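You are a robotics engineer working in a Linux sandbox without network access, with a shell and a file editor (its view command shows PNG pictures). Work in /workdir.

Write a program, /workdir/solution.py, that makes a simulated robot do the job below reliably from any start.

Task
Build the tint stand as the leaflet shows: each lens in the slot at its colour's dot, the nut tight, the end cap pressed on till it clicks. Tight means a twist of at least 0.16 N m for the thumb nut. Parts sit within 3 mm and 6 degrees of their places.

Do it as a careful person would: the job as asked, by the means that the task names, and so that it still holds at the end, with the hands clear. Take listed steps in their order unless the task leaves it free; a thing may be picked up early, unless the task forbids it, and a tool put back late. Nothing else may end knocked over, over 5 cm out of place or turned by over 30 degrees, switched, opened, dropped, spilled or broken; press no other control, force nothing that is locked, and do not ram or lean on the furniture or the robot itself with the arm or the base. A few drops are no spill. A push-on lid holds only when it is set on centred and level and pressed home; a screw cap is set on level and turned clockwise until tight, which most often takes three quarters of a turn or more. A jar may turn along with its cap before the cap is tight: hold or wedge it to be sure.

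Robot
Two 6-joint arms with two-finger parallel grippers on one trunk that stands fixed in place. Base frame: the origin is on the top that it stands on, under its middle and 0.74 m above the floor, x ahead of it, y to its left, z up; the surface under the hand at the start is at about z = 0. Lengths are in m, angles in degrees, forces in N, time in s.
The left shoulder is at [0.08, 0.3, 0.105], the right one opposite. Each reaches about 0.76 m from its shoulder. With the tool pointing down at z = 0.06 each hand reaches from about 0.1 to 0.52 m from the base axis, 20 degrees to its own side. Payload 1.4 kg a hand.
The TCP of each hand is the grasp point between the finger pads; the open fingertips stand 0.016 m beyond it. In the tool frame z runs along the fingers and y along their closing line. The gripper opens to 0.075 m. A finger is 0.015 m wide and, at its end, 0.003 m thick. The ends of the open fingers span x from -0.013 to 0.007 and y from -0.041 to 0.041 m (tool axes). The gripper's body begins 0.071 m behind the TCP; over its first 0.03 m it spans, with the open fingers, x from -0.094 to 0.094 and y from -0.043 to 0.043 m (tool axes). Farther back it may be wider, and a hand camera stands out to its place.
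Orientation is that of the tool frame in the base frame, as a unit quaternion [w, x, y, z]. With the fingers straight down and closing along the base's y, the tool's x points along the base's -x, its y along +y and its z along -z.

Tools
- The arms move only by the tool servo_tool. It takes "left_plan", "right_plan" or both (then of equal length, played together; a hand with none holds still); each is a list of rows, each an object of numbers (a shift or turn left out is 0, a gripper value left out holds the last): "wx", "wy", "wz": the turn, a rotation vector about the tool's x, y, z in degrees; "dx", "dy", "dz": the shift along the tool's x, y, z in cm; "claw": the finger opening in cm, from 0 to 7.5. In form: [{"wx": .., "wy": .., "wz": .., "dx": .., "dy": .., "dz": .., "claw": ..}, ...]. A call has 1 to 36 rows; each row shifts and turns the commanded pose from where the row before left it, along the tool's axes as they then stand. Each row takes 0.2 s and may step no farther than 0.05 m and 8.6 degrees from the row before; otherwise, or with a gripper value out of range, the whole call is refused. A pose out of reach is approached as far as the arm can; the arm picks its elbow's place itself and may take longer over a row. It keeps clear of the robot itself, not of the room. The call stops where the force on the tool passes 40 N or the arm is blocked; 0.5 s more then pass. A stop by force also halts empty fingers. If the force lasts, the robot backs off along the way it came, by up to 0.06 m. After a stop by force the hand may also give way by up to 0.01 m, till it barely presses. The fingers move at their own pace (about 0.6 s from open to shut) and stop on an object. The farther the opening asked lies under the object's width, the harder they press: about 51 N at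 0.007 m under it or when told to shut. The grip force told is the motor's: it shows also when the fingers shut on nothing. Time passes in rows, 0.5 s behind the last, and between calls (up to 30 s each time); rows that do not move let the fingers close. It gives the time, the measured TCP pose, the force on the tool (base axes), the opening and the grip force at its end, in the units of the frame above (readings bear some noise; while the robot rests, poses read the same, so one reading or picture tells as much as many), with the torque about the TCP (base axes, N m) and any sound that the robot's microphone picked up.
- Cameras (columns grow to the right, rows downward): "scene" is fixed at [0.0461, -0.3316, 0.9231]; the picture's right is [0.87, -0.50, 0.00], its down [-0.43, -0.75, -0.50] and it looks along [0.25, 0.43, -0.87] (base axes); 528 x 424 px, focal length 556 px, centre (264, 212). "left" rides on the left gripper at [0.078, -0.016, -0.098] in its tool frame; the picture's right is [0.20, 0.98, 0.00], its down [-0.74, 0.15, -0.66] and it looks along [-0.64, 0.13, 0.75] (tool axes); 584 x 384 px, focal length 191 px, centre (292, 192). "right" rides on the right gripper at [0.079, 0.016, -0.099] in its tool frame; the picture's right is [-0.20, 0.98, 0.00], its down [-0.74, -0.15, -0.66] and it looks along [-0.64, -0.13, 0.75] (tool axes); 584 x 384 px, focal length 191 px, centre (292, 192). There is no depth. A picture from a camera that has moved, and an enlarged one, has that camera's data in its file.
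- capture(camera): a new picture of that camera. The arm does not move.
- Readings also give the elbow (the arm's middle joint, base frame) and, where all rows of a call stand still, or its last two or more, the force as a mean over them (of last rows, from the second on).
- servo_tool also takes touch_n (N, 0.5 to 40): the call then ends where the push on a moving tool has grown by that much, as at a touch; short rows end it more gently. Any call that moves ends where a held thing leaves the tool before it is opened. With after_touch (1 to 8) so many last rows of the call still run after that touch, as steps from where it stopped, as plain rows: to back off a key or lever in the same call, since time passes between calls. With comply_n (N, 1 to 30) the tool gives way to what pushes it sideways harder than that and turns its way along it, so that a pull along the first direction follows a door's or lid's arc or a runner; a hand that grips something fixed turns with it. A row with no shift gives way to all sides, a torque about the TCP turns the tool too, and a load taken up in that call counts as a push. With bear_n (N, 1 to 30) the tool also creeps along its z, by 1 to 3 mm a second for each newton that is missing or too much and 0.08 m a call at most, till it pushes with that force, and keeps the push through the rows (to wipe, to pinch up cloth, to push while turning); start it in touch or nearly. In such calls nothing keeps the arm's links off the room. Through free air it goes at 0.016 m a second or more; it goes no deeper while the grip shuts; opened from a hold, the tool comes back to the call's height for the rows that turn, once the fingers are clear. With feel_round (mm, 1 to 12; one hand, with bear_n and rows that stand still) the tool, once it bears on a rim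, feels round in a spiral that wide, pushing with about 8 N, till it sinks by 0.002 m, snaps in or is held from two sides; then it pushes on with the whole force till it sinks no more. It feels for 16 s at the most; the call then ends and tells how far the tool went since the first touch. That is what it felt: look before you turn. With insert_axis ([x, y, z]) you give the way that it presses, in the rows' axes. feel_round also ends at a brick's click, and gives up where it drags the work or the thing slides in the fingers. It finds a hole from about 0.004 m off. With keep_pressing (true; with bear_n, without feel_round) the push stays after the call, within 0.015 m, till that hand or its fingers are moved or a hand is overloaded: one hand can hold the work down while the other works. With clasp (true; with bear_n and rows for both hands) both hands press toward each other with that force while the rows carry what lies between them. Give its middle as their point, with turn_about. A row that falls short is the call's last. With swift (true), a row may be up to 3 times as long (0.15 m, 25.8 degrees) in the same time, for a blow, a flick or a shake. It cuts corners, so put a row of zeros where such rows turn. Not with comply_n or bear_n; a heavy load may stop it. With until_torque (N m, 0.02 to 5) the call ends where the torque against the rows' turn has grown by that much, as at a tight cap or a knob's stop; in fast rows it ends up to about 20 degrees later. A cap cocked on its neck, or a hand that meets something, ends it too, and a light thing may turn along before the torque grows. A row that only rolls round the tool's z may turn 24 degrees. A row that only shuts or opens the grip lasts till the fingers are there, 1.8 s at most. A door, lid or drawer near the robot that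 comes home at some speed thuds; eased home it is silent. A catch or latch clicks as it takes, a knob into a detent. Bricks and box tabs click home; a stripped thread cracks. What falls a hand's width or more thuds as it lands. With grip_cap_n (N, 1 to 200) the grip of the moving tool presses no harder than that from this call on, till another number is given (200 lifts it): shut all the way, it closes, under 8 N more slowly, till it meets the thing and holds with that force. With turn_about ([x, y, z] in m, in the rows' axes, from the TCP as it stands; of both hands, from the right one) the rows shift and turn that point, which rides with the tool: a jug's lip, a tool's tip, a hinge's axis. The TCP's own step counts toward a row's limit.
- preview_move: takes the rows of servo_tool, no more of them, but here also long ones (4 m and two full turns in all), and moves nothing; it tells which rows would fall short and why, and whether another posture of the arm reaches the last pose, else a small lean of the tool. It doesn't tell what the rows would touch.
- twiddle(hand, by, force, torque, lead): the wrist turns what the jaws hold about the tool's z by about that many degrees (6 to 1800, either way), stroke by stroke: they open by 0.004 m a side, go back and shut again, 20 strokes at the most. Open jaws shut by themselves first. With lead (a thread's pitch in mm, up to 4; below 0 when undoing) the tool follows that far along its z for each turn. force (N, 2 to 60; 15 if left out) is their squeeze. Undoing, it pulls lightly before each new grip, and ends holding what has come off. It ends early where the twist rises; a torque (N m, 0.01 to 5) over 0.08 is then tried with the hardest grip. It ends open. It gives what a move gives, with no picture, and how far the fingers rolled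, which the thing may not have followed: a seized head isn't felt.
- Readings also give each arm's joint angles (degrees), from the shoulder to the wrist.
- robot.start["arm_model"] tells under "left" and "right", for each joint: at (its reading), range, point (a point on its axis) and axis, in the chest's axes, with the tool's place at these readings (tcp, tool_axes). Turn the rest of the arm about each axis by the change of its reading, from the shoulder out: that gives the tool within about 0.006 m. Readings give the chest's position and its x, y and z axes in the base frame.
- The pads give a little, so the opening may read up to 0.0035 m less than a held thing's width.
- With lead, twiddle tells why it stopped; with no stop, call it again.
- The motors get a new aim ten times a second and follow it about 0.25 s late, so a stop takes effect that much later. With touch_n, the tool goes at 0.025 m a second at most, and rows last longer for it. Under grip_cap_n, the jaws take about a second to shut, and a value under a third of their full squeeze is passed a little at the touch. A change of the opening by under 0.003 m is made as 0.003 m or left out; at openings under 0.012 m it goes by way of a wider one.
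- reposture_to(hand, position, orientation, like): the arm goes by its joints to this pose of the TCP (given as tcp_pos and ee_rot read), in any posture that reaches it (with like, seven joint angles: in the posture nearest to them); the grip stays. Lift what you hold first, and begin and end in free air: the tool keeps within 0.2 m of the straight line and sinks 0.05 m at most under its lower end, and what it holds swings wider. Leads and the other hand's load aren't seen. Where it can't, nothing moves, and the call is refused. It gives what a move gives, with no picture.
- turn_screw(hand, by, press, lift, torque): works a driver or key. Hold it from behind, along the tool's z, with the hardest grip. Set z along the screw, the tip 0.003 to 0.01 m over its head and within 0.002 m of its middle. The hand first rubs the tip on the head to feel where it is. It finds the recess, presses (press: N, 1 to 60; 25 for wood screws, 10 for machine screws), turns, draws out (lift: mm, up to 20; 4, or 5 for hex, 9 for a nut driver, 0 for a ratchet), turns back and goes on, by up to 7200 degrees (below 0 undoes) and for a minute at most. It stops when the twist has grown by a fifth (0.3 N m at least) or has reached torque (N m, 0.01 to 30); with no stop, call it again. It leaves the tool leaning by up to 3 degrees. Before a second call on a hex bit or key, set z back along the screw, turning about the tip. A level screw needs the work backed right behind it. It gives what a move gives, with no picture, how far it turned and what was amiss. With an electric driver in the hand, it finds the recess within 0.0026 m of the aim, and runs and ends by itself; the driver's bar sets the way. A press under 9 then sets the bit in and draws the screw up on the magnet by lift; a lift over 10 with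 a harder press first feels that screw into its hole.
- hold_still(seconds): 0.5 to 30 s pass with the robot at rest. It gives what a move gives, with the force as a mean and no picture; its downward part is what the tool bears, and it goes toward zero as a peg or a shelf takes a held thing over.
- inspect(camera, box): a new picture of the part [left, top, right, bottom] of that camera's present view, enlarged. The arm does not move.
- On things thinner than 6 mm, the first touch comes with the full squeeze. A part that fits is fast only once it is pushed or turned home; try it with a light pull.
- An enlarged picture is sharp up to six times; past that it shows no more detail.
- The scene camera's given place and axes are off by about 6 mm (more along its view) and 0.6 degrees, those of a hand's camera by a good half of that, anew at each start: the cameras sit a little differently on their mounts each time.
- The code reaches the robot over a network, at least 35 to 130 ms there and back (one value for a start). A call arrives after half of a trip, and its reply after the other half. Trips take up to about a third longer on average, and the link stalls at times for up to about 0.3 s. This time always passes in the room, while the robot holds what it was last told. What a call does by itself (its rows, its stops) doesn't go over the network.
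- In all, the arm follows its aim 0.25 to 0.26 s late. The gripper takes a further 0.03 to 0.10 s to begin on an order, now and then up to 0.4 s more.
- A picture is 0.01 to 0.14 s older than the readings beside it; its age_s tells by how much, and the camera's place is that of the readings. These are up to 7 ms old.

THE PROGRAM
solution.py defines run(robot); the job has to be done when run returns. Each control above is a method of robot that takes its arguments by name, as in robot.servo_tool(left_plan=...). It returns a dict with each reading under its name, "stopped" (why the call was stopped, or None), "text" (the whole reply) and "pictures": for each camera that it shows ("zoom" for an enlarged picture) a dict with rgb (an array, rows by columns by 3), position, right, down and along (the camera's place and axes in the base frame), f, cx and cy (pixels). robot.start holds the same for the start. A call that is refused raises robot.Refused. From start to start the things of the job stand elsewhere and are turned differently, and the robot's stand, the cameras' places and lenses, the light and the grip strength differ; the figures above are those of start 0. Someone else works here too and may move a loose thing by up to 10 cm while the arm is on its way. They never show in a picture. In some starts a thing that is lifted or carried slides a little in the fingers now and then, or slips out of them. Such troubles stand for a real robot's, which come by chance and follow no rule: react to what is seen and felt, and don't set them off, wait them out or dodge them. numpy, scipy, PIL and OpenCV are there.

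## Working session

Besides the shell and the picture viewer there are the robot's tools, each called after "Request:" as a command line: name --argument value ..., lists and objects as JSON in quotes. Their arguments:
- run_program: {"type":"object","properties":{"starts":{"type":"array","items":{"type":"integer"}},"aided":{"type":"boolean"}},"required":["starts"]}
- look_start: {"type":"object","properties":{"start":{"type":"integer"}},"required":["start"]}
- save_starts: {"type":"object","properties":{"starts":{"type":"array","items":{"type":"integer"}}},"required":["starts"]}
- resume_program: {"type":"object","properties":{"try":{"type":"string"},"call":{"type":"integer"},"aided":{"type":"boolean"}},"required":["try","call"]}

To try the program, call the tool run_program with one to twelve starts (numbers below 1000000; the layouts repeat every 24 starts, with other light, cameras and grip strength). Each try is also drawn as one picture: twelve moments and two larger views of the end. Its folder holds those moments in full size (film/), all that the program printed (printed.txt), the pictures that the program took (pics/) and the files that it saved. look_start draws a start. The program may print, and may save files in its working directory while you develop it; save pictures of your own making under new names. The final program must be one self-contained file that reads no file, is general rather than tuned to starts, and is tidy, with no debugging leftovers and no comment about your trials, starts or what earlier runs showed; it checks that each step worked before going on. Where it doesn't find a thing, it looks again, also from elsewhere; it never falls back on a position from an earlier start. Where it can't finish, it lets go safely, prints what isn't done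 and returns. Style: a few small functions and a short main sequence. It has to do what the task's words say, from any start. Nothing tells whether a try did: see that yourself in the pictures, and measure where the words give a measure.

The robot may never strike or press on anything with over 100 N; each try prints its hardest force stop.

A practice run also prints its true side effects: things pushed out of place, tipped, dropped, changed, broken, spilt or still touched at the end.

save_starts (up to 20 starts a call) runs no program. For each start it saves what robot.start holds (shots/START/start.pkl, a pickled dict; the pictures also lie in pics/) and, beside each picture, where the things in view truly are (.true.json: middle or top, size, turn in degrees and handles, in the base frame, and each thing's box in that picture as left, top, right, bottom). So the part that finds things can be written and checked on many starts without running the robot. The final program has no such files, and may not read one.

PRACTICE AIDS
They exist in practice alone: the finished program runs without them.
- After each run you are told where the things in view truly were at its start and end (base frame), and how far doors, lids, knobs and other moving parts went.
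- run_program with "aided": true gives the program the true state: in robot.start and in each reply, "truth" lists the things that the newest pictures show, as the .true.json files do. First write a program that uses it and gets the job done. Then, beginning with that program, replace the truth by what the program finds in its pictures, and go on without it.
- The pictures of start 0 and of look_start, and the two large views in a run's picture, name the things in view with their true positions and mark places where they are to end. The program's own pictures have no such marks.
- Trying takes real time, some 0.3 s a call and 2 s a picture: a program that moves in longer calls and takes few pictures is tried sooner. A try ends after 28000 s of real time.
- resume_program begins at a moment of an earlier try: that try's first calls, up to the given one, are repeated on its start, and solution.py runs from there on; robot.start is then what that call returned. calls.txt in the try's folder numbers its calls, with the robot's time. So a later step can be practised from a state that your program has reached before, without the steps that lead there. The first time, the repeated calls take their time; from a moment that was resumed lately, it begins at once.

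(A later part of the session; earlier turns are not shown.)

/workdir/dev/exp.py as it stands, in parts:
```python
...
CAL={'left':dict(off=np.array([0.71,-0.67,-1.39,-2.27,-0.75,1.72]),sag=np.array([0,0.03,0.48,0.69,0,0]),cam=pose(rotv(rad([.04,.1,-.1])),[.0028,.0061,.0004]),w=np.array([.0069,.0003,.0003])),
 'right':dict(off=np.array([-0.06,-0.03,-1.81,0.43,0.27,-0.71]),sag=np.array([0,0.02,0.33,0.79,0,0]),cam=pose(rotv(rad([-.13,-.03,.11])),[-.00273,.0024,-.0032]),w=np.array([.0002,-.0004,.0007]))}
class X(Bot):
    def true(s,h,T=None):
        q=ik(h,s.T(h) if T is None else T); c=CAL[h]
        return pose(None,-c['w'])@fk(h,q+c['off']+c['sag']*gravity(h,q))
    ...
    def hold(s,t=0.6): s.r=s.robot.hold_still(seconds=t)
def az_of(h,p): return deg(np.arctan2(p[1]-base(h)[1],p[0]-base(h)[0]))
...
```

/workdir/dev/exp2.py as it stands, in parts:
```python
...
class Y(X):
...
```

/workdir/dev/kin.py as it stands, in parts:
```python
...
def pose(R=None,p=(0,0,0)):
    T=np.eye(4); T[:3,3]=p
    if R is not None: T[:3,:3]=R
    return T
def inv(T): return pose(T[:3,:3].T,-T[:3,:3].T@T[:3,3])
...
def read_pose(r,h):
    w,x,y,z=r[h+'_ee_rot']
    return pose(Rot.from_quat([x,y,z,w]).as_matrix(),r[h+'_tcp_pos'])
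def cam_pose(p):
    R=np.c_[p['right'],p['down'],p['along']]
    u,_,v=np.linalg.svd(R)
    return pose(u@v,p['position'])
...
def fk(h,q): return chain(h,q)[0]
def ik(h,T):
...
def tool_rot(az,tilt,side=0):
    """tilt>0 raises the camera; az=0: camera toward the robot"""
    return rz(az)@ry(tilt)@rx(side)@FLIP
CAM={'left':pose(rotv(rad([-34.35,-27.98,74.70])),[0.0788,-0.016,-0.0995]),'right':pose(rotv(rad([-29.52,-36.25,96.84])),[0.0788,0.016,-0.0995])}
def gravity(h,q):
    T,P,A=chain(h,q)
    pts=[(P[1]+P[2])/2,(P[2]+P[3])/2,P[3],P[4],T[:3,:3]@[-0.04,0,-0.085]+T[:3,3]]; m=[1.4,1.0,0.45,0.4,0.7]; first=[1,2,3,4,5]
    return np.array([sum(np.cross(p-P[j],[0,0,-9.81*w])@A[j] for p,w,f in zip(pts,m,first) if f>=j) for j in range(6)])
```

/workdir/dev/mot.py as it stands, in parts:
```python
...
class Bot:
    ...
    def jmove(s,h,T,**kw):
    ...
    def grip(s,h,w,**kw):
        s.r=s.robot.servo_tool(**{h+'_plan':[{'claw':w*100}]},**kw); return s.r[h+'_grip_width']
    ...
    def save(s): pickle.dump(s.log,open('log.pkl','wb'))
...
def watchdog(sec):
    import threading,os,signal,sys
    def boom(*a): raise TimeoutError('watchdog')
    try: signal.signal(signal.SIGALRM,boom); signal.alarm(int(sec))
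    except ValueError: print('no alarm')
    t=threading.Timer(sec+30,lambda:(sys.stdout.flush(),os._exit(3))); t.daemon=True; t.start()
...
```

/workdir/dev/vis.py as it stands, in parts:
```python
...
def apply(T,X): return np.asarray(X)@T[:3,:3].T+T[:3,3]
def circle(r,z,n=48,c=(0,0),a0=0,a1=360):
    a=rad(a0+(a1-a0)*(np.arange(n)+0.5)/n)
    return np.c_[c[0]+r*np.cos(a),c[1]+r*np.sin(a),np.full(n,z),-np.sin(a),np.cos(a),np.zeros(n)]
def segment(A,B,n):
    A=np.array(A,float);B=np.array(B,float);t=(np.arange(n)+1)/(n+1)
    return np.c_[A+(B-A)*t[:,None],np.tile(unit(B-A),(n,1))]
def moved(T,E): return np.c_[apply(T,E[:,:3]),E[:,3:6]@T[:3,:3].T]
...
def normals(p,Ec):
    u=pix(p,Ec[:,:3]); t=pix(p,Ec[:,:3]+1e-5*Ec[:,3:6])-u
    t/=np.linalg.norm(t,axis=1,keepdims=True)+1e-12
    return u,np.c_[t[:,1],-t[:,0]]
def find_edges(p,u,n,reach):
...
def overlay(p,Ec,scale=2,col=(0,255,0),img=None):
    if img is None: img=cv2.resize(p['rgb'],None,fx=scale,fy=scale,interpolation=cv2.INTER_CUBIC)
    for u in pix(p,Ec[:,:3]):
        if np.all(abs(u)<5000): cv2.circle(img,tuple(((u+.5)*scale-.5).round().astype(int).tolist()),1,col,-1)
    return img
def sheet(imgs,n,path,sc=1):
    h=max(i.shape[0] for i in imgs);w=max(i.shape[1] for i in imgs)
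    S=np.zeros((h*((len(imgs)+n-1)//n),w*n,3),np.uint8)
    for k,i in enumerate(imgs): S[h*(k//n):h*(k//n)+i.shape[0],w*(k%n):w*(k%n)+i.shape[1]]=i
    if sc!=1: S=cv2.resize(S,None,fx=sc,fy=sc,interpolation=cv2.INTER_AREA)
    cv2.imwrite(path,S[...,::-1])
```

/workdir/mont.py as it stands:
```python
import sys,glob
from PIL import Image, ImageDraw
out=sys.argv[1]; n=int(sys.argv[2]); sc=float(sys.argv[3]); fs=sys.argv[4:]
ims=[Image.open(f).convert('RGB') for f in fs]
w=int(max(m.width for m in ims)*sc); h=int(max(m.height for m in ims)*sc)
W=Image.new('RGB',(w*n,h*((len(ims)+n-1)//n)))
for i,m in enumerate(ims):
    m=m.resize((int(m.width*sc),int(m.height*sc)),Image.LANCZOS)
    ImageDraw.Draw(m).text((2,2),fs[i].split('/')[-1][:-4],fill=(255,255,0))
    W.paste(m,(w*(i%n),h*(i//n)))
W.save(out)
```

View /workdir/pics/m2.png

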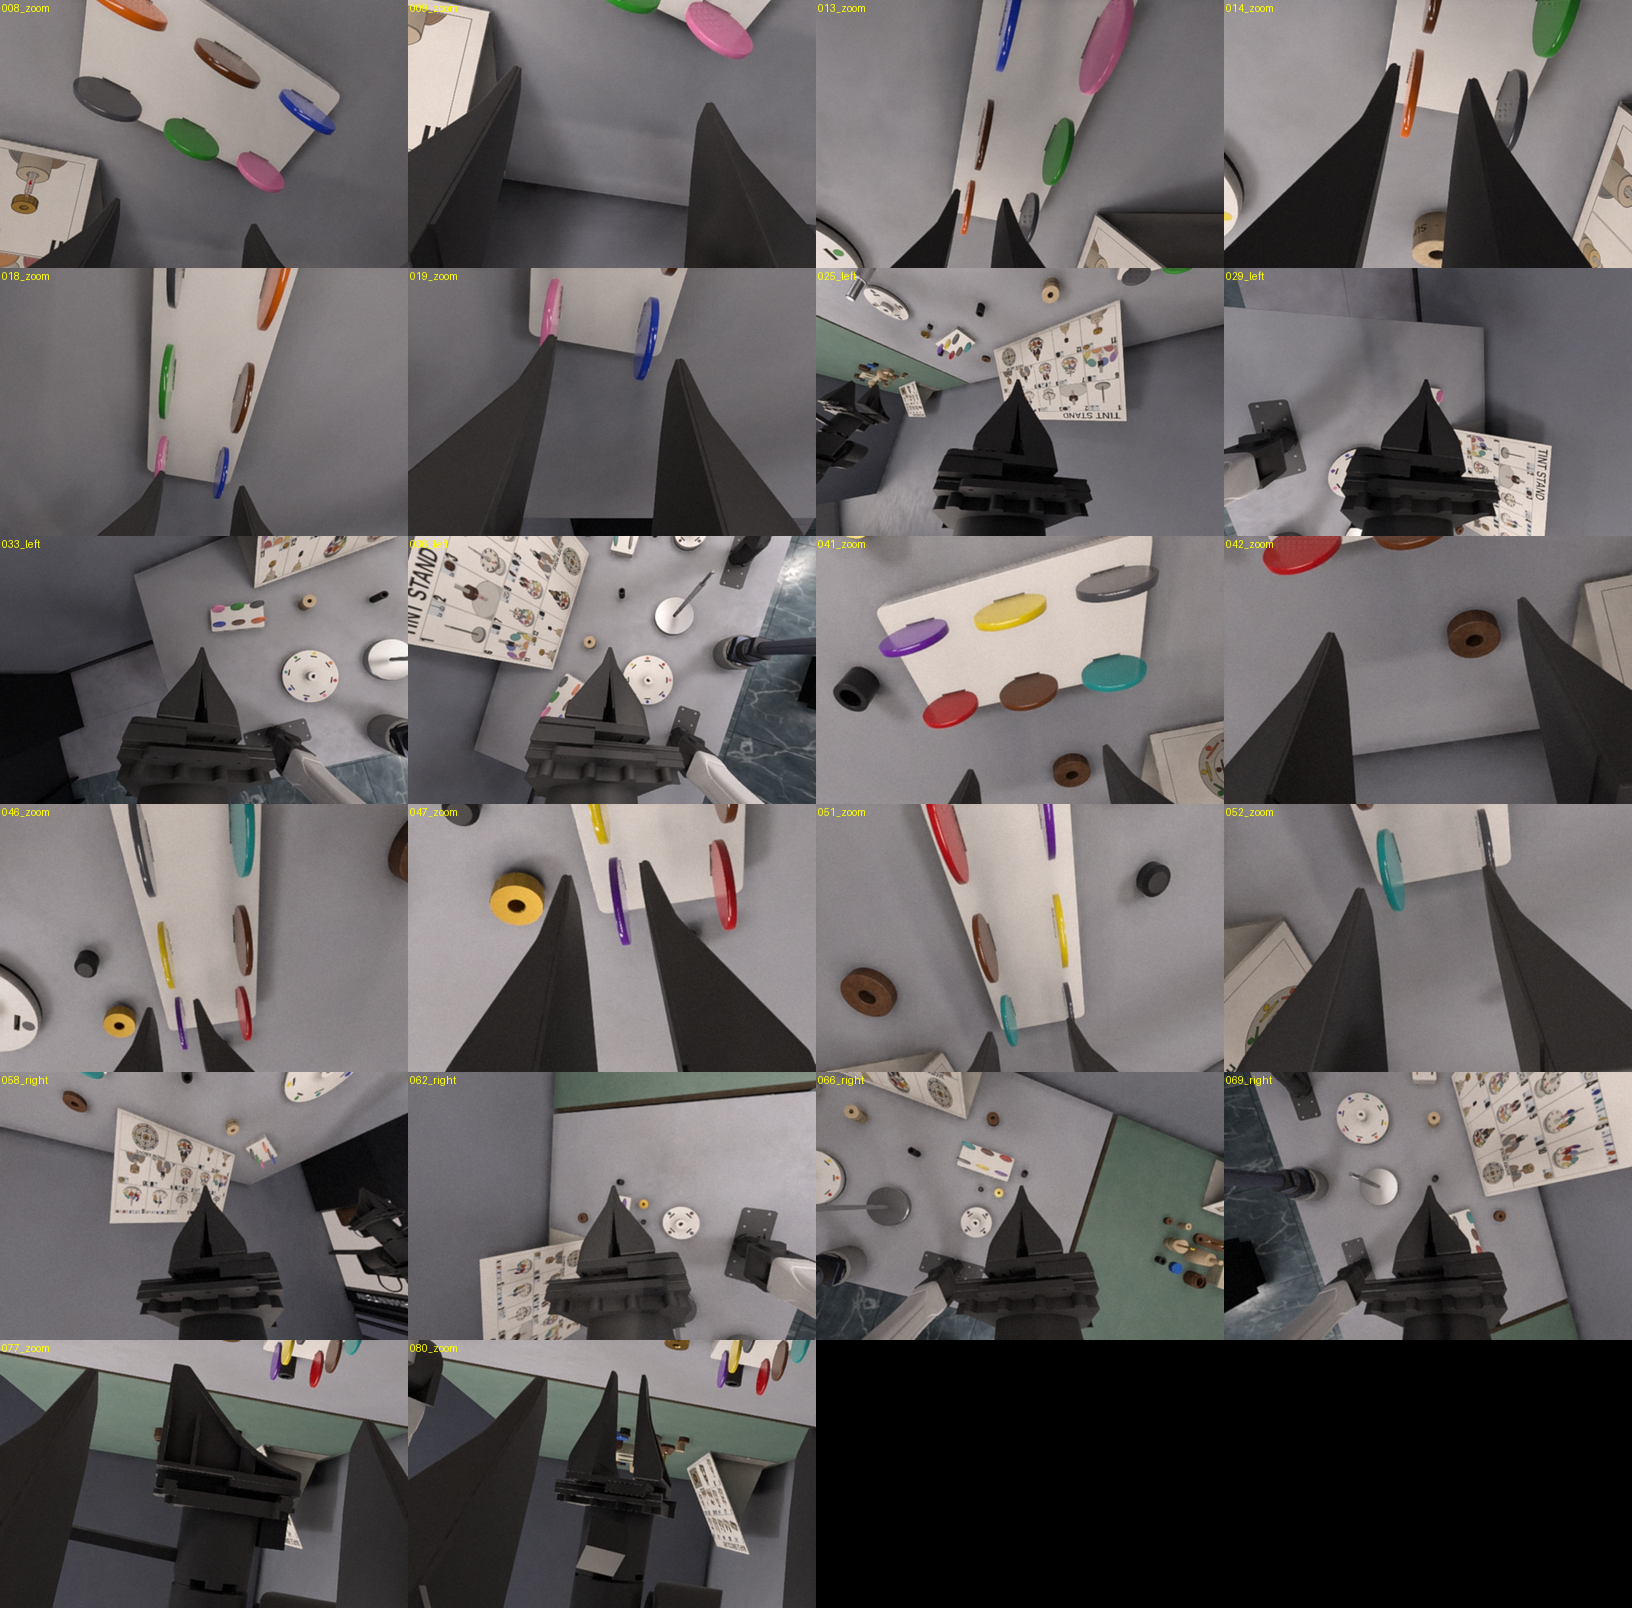

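```bash
cd /workdir; ls shots/0 shots/0/pics; python mont.py pics/m2.png 4 0.8 $(for i in 0 1 2 3 4 5 6 7 8 9 10 11; do ls shots/$i/pics/*scene.png; done); python - <<'E'
import json,glob
for i in range(12):
    d={}
    for f in glob.glob(f'shots/{i}/pics/*.true.json'):
        t=json.load(open(f)); t=t if isinstance(t,list) else t.get('things',t)
        for x in t: d[(x['name'],tuple(x['centre']))]=x
    print(i,[(k[0][:6],k[1][:2]) for k in d if 'lens' not in k[0]])
print(list(d.values())[0])
E
```

```text
shots/0:
pics
start.pkl

shots/0/pics:
000_left.json
000_left.png
000_left.true.json
000_right.json
000_right.png
000_right.true.json
000_scene.json
000_scene.png
000_scene.true.json
0 [('spindl', (0.302, 0.169)), ('foot c', (0.24, 0.038)), ('large ', (0.157, 0.471)), ('small ', (0.119, 0.084))]
1 [('spindl', (0.35, -0.125)), ('foot c', (0.366, 0.015)), ('large ', (0.249, 0.206)), ('small ', (0.18, -0.348))]
2 [('spindl', (0.177, 0.187)), ('foot c', (0.232, 0.07)), ('large ', (0.283, 0.43)), ('small ', (0.43, 0.147))]
3 [('spindl', (0.295, -0.071)), ('foot c', (0.319, -0.29)), ('large ', (0.259, 0.164)), ('small ', (0.184, -0.31))]
4 [('spindl', (0.253, -0.028)), ('foot c', (0.208, -0.376)), ('large ', (0.234, 0.218)), ('small ', (0.198, -0.206))]
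5 [('spindl', (0.285, -0.073)), ('foot c', (0.477, -0.02)), ('large ', (0.28, 0.214)), ('small ', (0.192, -0.251))]
6 [('spindl', (0.203, -0.056)), ('large ', (0.226, 0.14)), ('small ', (0.179, -0.222)), ('tier s', (0.186, -0.485))]
7 [('spindl', (0.217, -0.013)), ('foot c', (0.438, -0.128)), ('large ', (0.264, 0.174)), ('small ', (0.285, -0.171))]
8 [('spindl', (0.317, 0.211)), ('foot c', (0.444, 0.258)), ('large ', (0.159, 0.534)), ('small ', (0.255, -0.008))]
9 [('spindl', (0.442, -0.181)), ('foot c', (0.61, -0.396)), ('large ', (0.252, 0.135)), ('small ', (0.163, -0.091))]
10 [('spindl', (0.313, 0.17)), ('foot c', (0.319, 0.042)), ('large ', (0.142, 0.069)), ('small ', (0.264, -0.104))]
11 [('spindl', (0.198, -0.064)), ('foot c', (0.562, -0.278)), ('large ', (0.216, 0.155)), ('small ', (0.23, -0.33))]
{'name': 'spindle base', 'centre': [0.198, -0.064, 0.1], 'size': [0.12, 0.12, 0.199], 'yaw': 13.0, 'tilt': 0, 'foot_top_z': [0.0, 0.199]}
```

View /workdir/pics/m2.png

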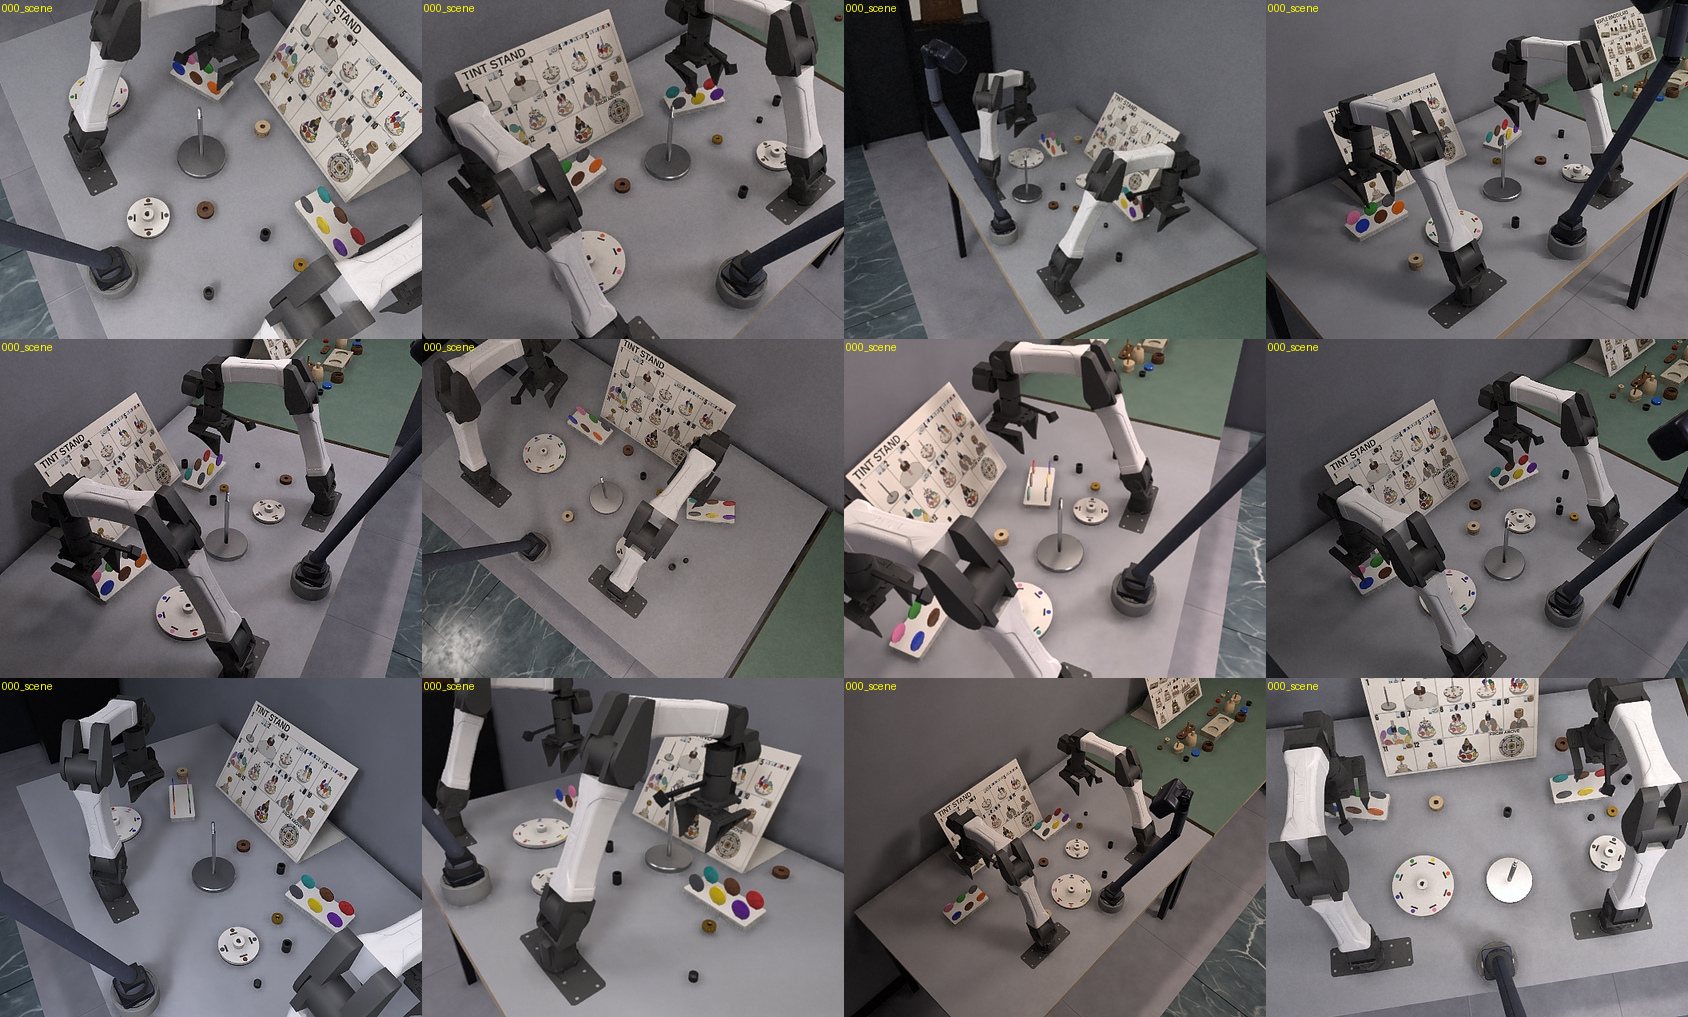

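```bash
cd /workdir/dev; cat > meas.py <<'E'
from vis import *
from exp import CAL
import pickle
from scipy.optimize import least_squares
np.set_printoptions(precision=4,suppress=True,linewidth=170)
L=pickle.load(open('/workdir/runs/030_start11/log.pkl','rb'))
def truetool(p,h):
    c=CAL[h];q=ik(h,read_pose(p['r'],h))
    return pose(None,-c['w'])@fk(h,q+c['off']+c['sag']*gravity(h,q))
def truecam(p):
    h=p['cam'];c=CAL[h];q=ik(h,cam_pose(p)@inv(CAM[h]))
    return pose(None,-c['w'])@fk(h,q+c['off']+c['sag']*gravity(h,q))@CAM[h]@c['cam']
def ray(p,u):
    C=truecam(p); return C[:3,3],C[:3,:3]@np.r_[(np.array(u)+.5-[p['cx'],p['cy']])/p['f'],1]
if __name__=='__main__':
    for i,p in enumerate(L): print(i,p['tag'],p['cam'],p['rgb'].shape,round(p['f'],1),truecam(p)[:3,3],truecam(p)[:3,2],(inv(read_pose(p['r'],p['cam']))@cam_pose(p))[:3,3])
    print([k for k in L[0]]); print({t['name'] for p in L for t in p['truth']})
    for t in L[0]['truth']+L[10]['truth']: print(t)
E
python meas.py; cd ..; python mont.py pics/m2.png 2 1.4 runs/030_start11/pics/{025_left,058_right,033_left,066_right}.png
```

```text
0 rack left (384, 584, 3) 362.8 [0.3969 0.2906 0.2112] [ 0.7596  0.1367 -0.6358] [ 0.0789 -0.0167 -0.1   ]
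1 fingers left (384, 584, 3) 511.3 [0.3969 0.2906 0.2112] [ 0.7596  0.1367 -0.6358] [ 0.0789 -0.0167 -0.1   ]
2 rack left (384, 584, 3) 405.6 [0.4417 0.3908 0.2058] [-0.0279 -0.715  -0.6986] [ 0.079  -0.0161 -0.0999]
3 fingers left (384, 584, 3) 657.3 [0.4417 0.3908 0.2058] [-0.0279 -0.715  -0.6986] [ 0.079  -0.0161 -0.0999]
4 rack left (384, 584, 3) 361.1 [0.4522 0.2505 0.2066] [ 0.0358  0.7142 -0.6991] [ 0.079  -0.0167 -0.0997]
5 fingers left (384, 584, 3) 575.2 [0.4522 0.2505 0.2066] [ 0.0358  0.7142 -0.6991] [ 0.079  -0.0167 -0.0997]
6 leaflet left (384, 584, 3) 190.8 [0.226  0.1997 0.343 ] [ 0.7792 -0.5718 -0.2567] [ 0.0787 -0.0163 -0.0998]
7 survey left (384, 584, 3) 190.8 [0.2835 0.4168 0.4368] [ 0.38   -0.1595 -0.9111] [ 0.0794 -0.0157 -0.0999]
8 survey left (384, 584, 3) 190.8 [0.3102 0.4119 0.4481] [ 0.0339  0.1068 -0.9937] [ 0.0796 -0.0169 -0.0999]
9 survey left (384, 584, 3) 190.8 [0.2937 0.1543 0.4481] [ 0.0906  0.0165 -0.9958] [ 0.0791 -0.0163 -0.0999]
10 rack right (384, 584, 3) 372.4 [ 0.3544 -0.2868  0.2078] [ 0.7581 -0.1315 -0.6388] [ 0.078   0.0152 -0.0992]
11 fingers right (384, 584, 3) 527.0 [ 0.3544 -0.2868  0.2078] [ 0.7581 -0.1315 -0.6388] [ 0.078   0.0152 -0.0992]
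12 rack right (384, 584, 3) 407.8 [ 0.4149 -0.213   0.2054] [-0.1301 -0.7029 -0.6993] [ 0.0779  0.017  -0.0991]
13 fingers right (384, 584, 3) 677.1 [ 0.4149 -0.213   0.2054] [-0.1301 -0.7029 -0.6993] [ 0.0779  0.017  -0.0991]
14 rack right (384, 584, 3) 371.4 [ 0.4093 -0.3625  0.2063] [ 0.1441  0.706  -0.6934] [ 0.0801  0.0152 -0.0992]
15 fingers right (384, 584, 3) 592.6 [ 0.4093 -0.3625  0.2063] [ 0.1441  0.706  -0.6934] [ 0.0801  0.0152 -0.0992]
16 leaflet right (384, 584, 3) 190.8 [ 0.2211 -0.2007  0.3407] [ 0.7802  0.5759 -0.2444] [ 0.0788  0.0149 -0.0995]
17 survey right (384, 584, 3) 190.8 [ 0.2926 -0.419   0.4409] [ 0.3329  0.1563 -0.9299] [ 0.08    0.0157 -0.0983]
18 survey right (384, 584, 3) 190.8 [ 0.3213 -0.4085  0.4483] [ 0.0015 -0.0874 -0.9962] [ 0.079  0.018 -0.099]
19 survey right (384, 584, 3) 190.8 [ 0.2966 -0.1513  0.4536] [ 0.074  -0.0332 -0.9967] [ 0.0779  0.0175 -0.0999]
20 side left (384, 584, 3) 686.5 [0.3054 0.1665 0.2226] [ 0.146  -0.9847 -0.0947] [ 0.0786 -0.0163 -0.0997]
21 front left (384, 584, 3) 677.7 [0.3055 0.1665 0.2225] [ 0.1458 -0.9848 -0.0944] [ 0.0787 -0.0163 -0.0998]
['position', 'right', 'down', 'along', 'f', 'cx', 'cy', 'age_s', 'rgb', 'tag', 'cam', 'r', 'cmd', 'truth']
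{'small tier', 'large tier', 'spindle base', 'sample lens', 'foot collar', 'tier spacer'}
{'name': 'spindle base', 'centre': [0.198, -0.064, 0.1], 'size': [0.12, 0.12, 0.199], 'yaw': 13.0, 'tilt': 0, 'foot_top_z': [0.0, 0.199]}
{'name': 'foot collar', 'centre': [0.562, -0.278, 0.007], 'size': [0.04, 0.04, 0.014], 'yaw': 144.0, 'tilt': 0, 'foot_top_z': [0.0, 0.014]}
{'name': 'sample lens', 'centre': [0.447, -0.359, 0.031], 'size': [0.042, 0.004, 0.05], 'yaw': -90.0, 'tilt': 0, 'foot_top_z': [0.006, 0.057]}
{'name': 'sample lens', 'centre': [0.422, 0.254, 0.031], 'size': [0.042, 0.004, 0.05], 'yaw': -103.0, 'tilt': 0, 'foot_top_z': [0.006, 0.057]}
{'name': 'sample lens', 'centre': [0.399, -0.301, 0.031], 'size': [0.042, 0.004, 0.05], 'yaw': -90.0, 'tilt': 0, 'foot_top_z': [0.006, 0.057]}
{'name': 'sample lens', 'centre': [0.482, 0.299, 0.031], 'size': [0.042, 0.004, 0.05], 'yaw': -103.0, 'tilt': 0, 'foot_top_z': [0.006, 0.057]}
{'name': 'sample lens', 'centre': [0.447, -0.243, 0.031], 'size': [0.042, 0.004, 0.05], 'yaw': -90.0, 'tilt': 0, 'foot_top_z': [0.006, 0.057]}
{'name': 'sample lens', 'centre': [0.449, 0.367, 0.031], 'size': [0.042, 0.004, 0.05], 'yaw': -103.0, 'tilt': 0, 'foot_top_z': [0.006, 0.057]}
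{'name': 'sample lens', 'centre': [0.399, -0.359, 0.031], 'size': [0.042, 0.004, 0.05], 'yaw': -90.0, 'tilt': 0, 'foot_top_z': [0.006, 0.057]}
{'name': 'sample lens', 'centre': [0.496, 0.356, 0.031], 'size': [0.042, 0.004, 0.05], 'yaw': -103.0, 'tilt': 0, 'foot_top_z': [0.006, 0.057]}
{'name': 'large tier', 'centre': [0.216, 0.155, 0.015], 'size': [0.156, 0.156, 0.03], 'yaw': -27.0, 'tilt': 0, 'foot_top_z': [0.0, 0.03]}
{'name': 'sample lens', 'centre': [0.399, -0.243, 0.031], 'size': [0.042, 0.004, 0.05], 'yaw': -90.0, 'tilt': 0, 'foot_top_z': [0.006, 0.057]}
{'name': 'sample lens', 'centre': [0.436, 0.31, 0.031], 'size': [0.042, 0.004, 0.05], 'yaw': -103.0, 'tilt': 0, 'foot_top_z': [0.006, 0.057]}
{'name': 'sample lens', 'centre': [0.469, 0.243, 0.031], 'size': [0.042, 0.004, 0.05], 'yaw': -103.0, 'tilt': 0, 'foot_top_z': [0.006, 0.057]}
{'name': 'sample lens', 'centre': [0.447, -0.301, 0.031], 'size': [0.042, 0.004, 0.05], 'yaw': -90.0, 'tilt': 0, 'foot_top_z': [0.006, 0.057]}
{'name': 'small tier', 'centre': [0.23, -0.33, 0.015], 'size': [0.096, 0.096, 0.03], 'yaw': -124.0, 'tilt': 0, 'foot_top_z': [0.0, 0.03]}
{'name': 'spindle base', 'centre': [0.198, -0.064, 0.1], 'size': [0.12, 0.12, 0.199], 'yaw': 13.0, 'tilt': 0, 'foot_top_z': [0.0, 0.199]}
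{'name': 'foot collar', 'centre': [0.562, -0.278, 0.007], 'size': [0.04, 0.04, 0.014], 'yaw': 144.0, 'tilt': 0, 'foot_top_z': [0.0, 0.014]}
{'name': 'sample lens', 'centre': [0.447, -0.359, 0.031], 'size': [0.042, 0.004, 0.05], 'yaw': -90.0, 'tilt': 0, 'foot_top_z': [0.006, 0.057]}
{'name': 'sample lens', 'centre': [0.422, 0.254, 0.031], 'size': [0.042, 0.004, 0.05], 'yaw': -103.0, 'tilt': 0, 'foot_top_z': [0.006, 0.057]}
{'name': 'sample lens', 'centre': [0.399, -0.301, 0.031], 'size': [0.042, 0.004, 0.05], 'yaw': -90.0, 'tilt': 0, 'foot_top_z': [0.006, 0.057]}
{'name': 'sample lens', 'centre': [0.482, 0.299, 0.031], 'size': [0.042, 0.004, 0.05], 'yaw': -103.0, 'tilt': 0, 'foot_top_z': [0.006, 0.057]}
{'name': 'sample lens', 'centre': [0.447, -0.243, 0.031], 'size': [0.042, 0.004, 0.05], 'yaw': -90.0, 'tilt': 0, 'foot_top_z': [0.006, 0.057]}
{'name': 'sample lens', 'centre': [0.399, -0.359, 0.031], 'size': [0.042, 0.004, 0.05], 'yaw': -90.0, 'tilt': 0, 'foot_top_z': [0.006, 0.057]}
{'name': 'sample lens', 'centre': [0.496, 0.356, 0.031], 'size': [0.042, 0.004, 0.05], 'yaw': -103.0, 'tilt': 0, 'foot_top_z': [0.006, 0.057]}
{'name': 'large tier', 'centre': [0.216, 0.155, 0.015], 'size': [0.156, 0.156, 0.03], 'yaw': -27.0, 'tilt': 0, 'foot_top_z': [0.0, 0.03]}
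{'name': 'sample lens', 'centre': [0.399, -0.243, 0.031], 'size': [0.042, 0.004, 0.05], 'yaw': -90.0, 'tilt': 0, 'foot_top_z': [0.006, 0.057]}
{'name': 'sample lens', 'centre': [0.436, 0.31, 0.031], 'size': [0.042, 0.004, 0.05], 'yaw': -103.0, 'tilt': 0, 'foot_top_z': [0.006, 0.057]}
{'name': 'sample lens', 'centre': [0.469, 0.243, 0.031], 'size': [0.042, 0.004, 0.05], 'yaw': -103.0, 'tilt': 0, 'foot_top_z': [0.006, 0.057]}
{'name': 'sample lens', 'centre': [0.447, -0.301, 0.031], 'size': [0.042, 0.004, 0.05], 'yaw': -90.0, 'tilt': 0, 'foot_top_z': [0.006, 0.057]}
{'name': 'small tier', 'centre': [0.23, -0.33, 0.015], 'size': [0.096, 0.096, 0.03], 'yaw': -124.0, 'tilt': 0, 'foot_top_z': [0.0, 0.03]}
{'name': 'tier spacer', 'centre': [0.379, -0.09, 0.014], 'size': [0.022, 0.022, 0.028], 'yaw': 113.0, 'tilt': 0, 'foot_top_z': [0.0, 0.028]}
```

View /workdir/pics/m2.png

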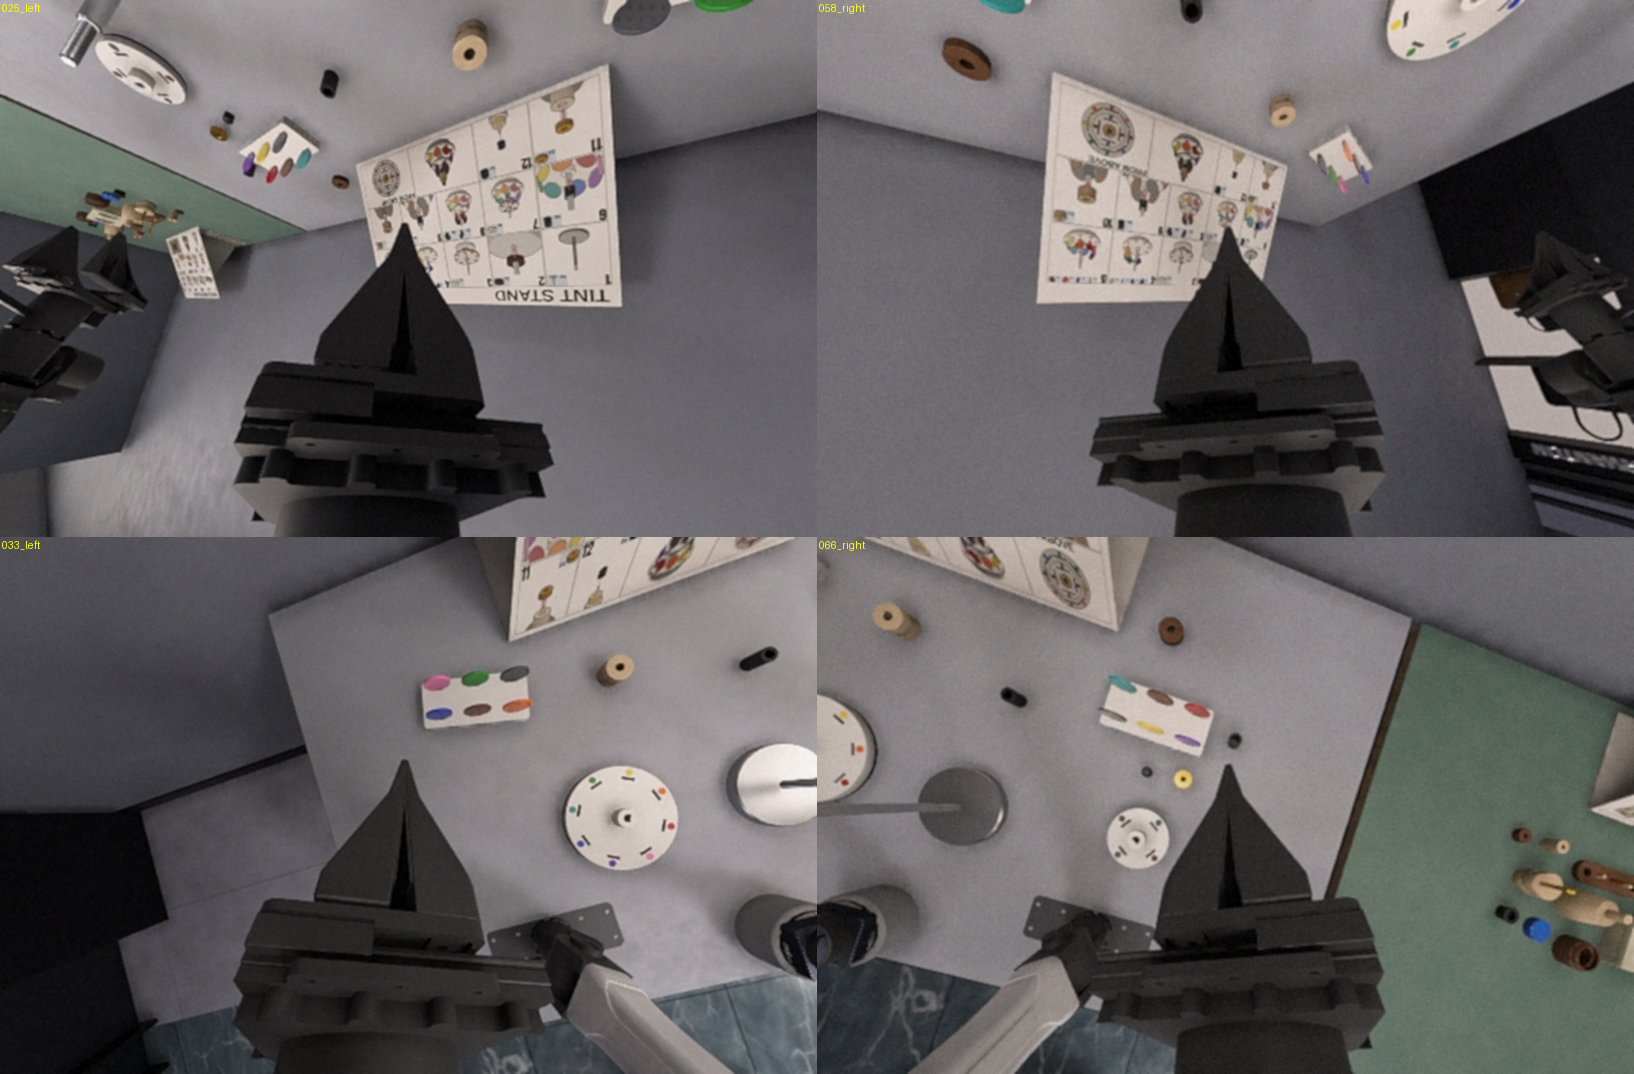

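```bash
cd /workdir/dev; cat > meas2.py <<'E'
from meas import *
# leaflet: params x,y,yaw,width,length,lean,z0
def corners(v):
    x,y,a,w,l,t,z0=v; P=np.array([[0,w/2,z0],[0,-w/2,z0],[l*np.sin(rad(t)),w/2,z0+l*np.cos(rad(t))],[l*np.sin(rad(t)),-w/2,z0+l*np.cos(rad(t))]])
    return apply(pose(rz(a),[x,y,0]),P)
obs=[(6,0,(609,65)),(6,1,(357,164)),(6,2,(622,306)),(16,1,(236,73)),(16,0,(470,164)),(16,3,(220,303)),(8,0,(510,640-537)),(18,1,(1117-817,630-537))]
def f(v): return np.concatenate([pix(L[i],apply(inv(truecam(L[i])),corners(v)[k]))-(np.array(u)/1.4-.5) for i,k,u in obs])
r=least_squares(f,[.55,0,0,.42,.3,25,0]); print(r.x,np.abs(r.fun).max())
# rack
def rack(d):
    a,b,h=d; c=[(a,b),(-a,b),(-a,-b),(a,-b)]
    return np.vstack([segment([*c[i-1],h],[*c[i],h],14) for i in range(4)])
ims=[]
for ids,T0 in [((0,2,4),pose(rz(-103),[.459,.305,0])),((10,12,14),pose(rz(-90),[.423,-.301,0]))]:
    def lens(i,j,r=.021,t=.002): 
        return np.vstack([moved(pose(rx(90),[i*.058,j*.024+s*t,.0355]),circle(r,0,20)) for s in(1,-1)])
    Cs=[truecam(L[i]) for i in ids]
    def E(x,k): return moved(inv(Cs[k])@T0@pose(rz(x[3+3*k+2]*1000),[x[3+3*k],x[4+3*k],0]),rack(x[:3]))
    x=np.r_[.081,.035,.014,np.zeros(9)]
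    for kk,r in enumerate([14,10,6,3,3]):
        F=[]
        for k,i in enumerate(ids):
            u,n=normals(L[i],E(x,k)); dd,g=find_edges(L[i],u,n,r); F.append((u+n*dd[:,None],n,np.minimum(g/10,1)))
        x0=x.copy()
        x=least_squares(lambda x:np.concatenate([w*((pix(L[i],E(x,k)[:,:3])-t)*n).sum(1) for k,(i,(t,n,w)) in enumerate(zip(ids,F))]+[(x[2:3]-.014)*1e4,x[3:]*300]),x,loss='soft_l1',f_scale=r/6,x_scale=1e-3).x
    print(x*1000)
    for k,i in enumerate(ids):
        im=overlay(L[i],E(x,k),1); T=inv(Cs[k])@T0@pose(rz(x[5+3*k]*1000),[x[3+3*k],x[4+3*k],0])
        ims.append(overlay(L[i],moved(T,np.vstack([lens(a,b) for a in(-1,0,1) for b in(-1,1)]+[rack([x[0],x[1],0])])),1,(255,0,0),im))
sheet(ims,3,'/workdir/pics/m2.png')
E
python meas2.py
```

```text
[ 0.5355  0.0141 -0.0581  0.4222  0.2925 25.1632  0.0027] 1.2089528151759055
[83.0375 38.4094 14.0004 -2.9684 -0.7144  0.1717  0.257  -0.5227 -0.0233 -2.9418 -1.2248  0.379 ]
[82.2948 38.2717 14.0008  0.058  -0.9864 -0.1759  1.9485 -0.5882 -0.3032 -2.7188 -0.311   0.028 ]
```

View /workdir/pics/m2.png

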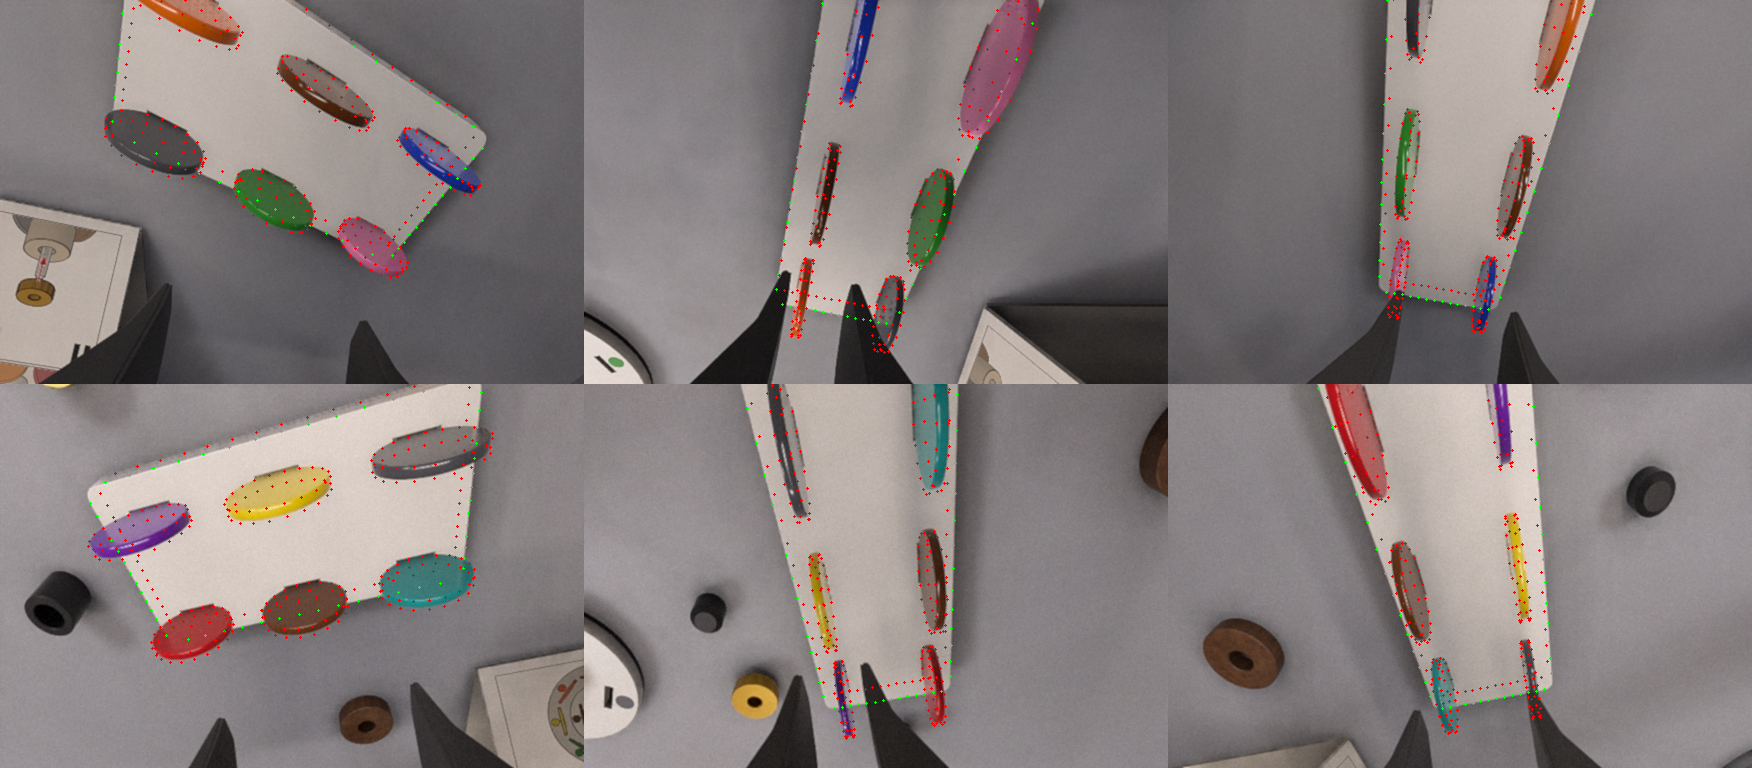

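```bash
cd /workdir/dev; cat > meas3.py <<'E'
from meas import *
ims=[]
for i,box in [(20,(130,20,460,380)),(21,(130,20,460,380)),(13,(60,20,390,380))]:
    im=(255*(L[i]['rgb']/255.)**0.55).astype(np.uint8)[box[1]:box[3],box[0]:box[2]]
    ims.append(cv2.resize(im,None,fx=1.8,fy=1.8,interpolation=cv2.INTER_CUBIC))
sheet(ims,3,'/workdir/pics/m2.png')
for i in (1,3,5,11,13,15):
    p=L[i]; h=p['cam'];C=CAM[h]@CAL[h]['cam']
    g=cv2.GaussianBlur(p['rgb'],(0,0),.8).astype(float).max(2); m=(g<(62 if h=='left' else 80)).astype(np.uint8)
    k,lb,st,_=cv2.connectedComponentsWithStats(cv2.morphologyEx(m,cv2.MORPH_OPEN,np.ones((3,3))))
    for j in np.argsort(-st[1:,4])[:2]+1:
        cn=cv2.findContours((lb==j).astype(np.uint8),cv2.RETR_EXTERNAL,cv2.CHAIN_APPROX_NONE)[0][0]; u=cv2.approxPolyDP(cn,1.2,True)[:,0]+0.5
        u=u[(u[:,1]<382)&(u[:,0]>2)&(u[:,0]<582)|True]
        dd=np.c_[(u-[p['cx'],p['cy']])/p['f'],np.ones(len(u))]@C[:3,:3].T; X=C[:3,3]+dd*((0.0065-C[0,3])/dd[:,:1])
        w=p['r'][h+'_grip_width']; X[:,1]=abs(X[:,1])-w/2
        if len(u)<16: print(h,w,(X[:,1:]*1000).round(1).tolist())
E
python meas3.py
```

```text
left 0.0398 [[-11.1, -57.5], [-11.3, -58.4], [-11.8, -59.0], [-11.8, -60.4], [22.4, -53.8], [21.9, -50.9], [7.2, -15.6], [2.7, 9.8], [2.2, 10.1], [-0.1, 9.0], [-4.2, -5.3], [-8.4, -30.8], [-11.4, -53.9], [-11.3, -56.5]]
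right 0.02 [[0.6, 12.7], [3.0, 13.5], [7.9, -13.5], [22.8, -49.1], [22.8, -50.0], [-7.6, -54.2], [-4.9, -22.8], [-2.4, -1.7]]
```

View /workdir/pics/m2.png

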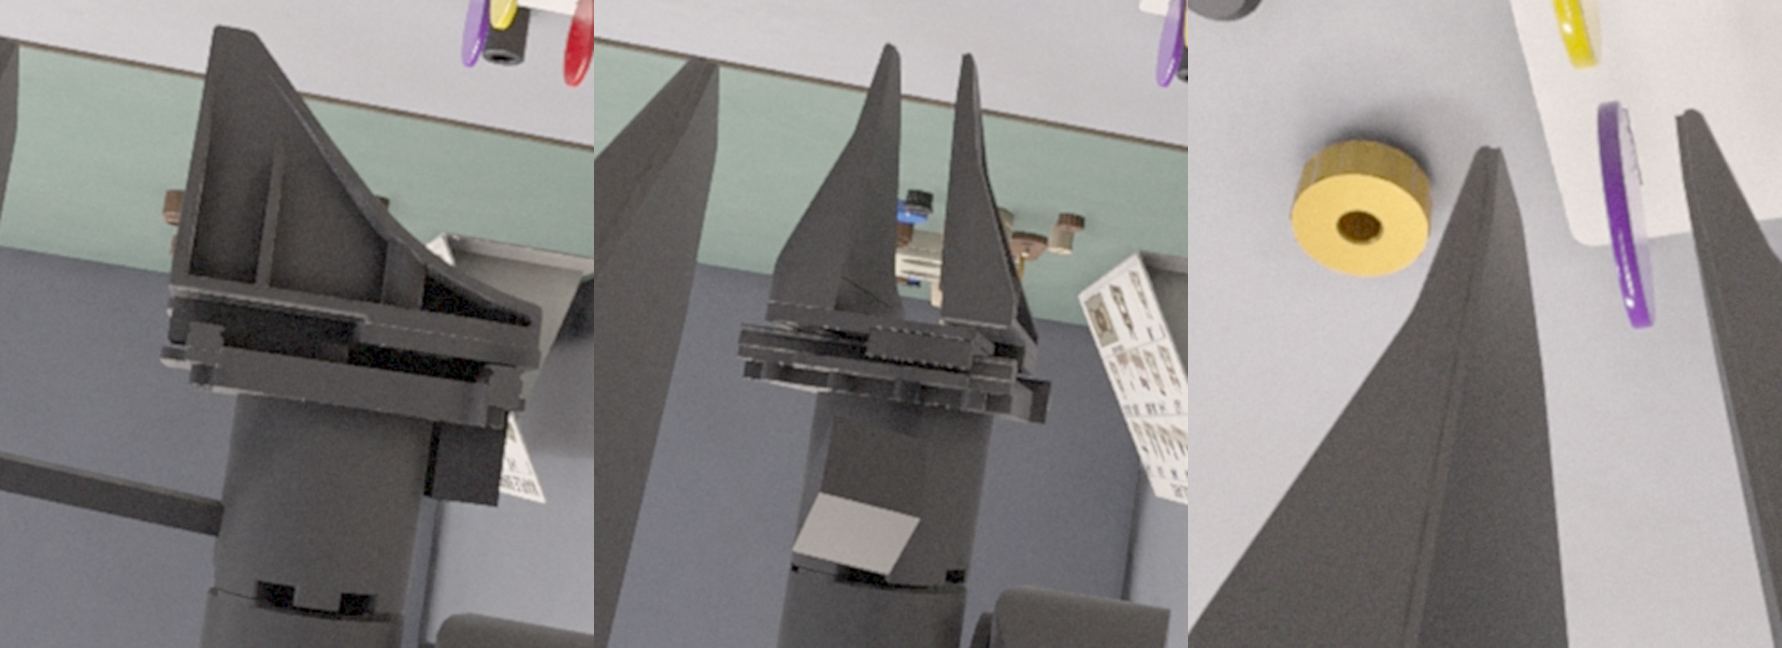

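```bash
cd /workdir
cat > solution.py <<'E'
import sys; sys.path.insert(0,'/workdir/dev')
from exp2 import *
def run(robot):
    watchdog(900)
    b=Y(robot); out=[]
    def shot(h,tiles=True):
        b.hold(0.8); r={k:v for k,v in b.r.items() if k not in('pictures','text','arm_model')}
        c=robot.capture(camera=h); p=c['pictures'][h]; d=dict(h=h,r=r,full=p,keys=list(c))
        if tiles:
            d['tiles']=[]
            for i in range(3):
                for j in range(3):
                    c=robot.inspect(camera=h,box=[j*584/3,i*128.,(j+1)*584/3,(i+1)*128.]); d['tiles'].append(c['pictures']['zoom'])
        out.append(d)
    try:
        for h in SIDE:
            p=b.T(h)[:3,3]; b.jmove(h,pose(tool_rot(az_of(h,p),-30),[p[0],p[1],0.28])); b.jmove(h,fk(h,np.array([SIDE[h]*50,-12,86,84,0,0])))
        for h in SIDE:
            s=SIDE[h]
            for k,(a,e,f) in enumerate([(50,-35,105),(-5,-35,105),(-5,35,-105)]):
                b.jmove(h,fk(h,np.array([s*a,-12,86,84,s*e,s*f])))
                if k==0:
                    for w in (.075,.035):
                        b.grip(h,w); b.hold(.5); b.pic(h,[146,120,438,312],'fingers')
                    b.grip(h,0)
                shot(h)
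            b.jmove(h,fk(h,np.array([s*50,-12,86,84,0,0])))
    finally:
        b.save(); pickle.dump(out,open('survey.pkl','wb'))
E
```

```text
(no output)
```

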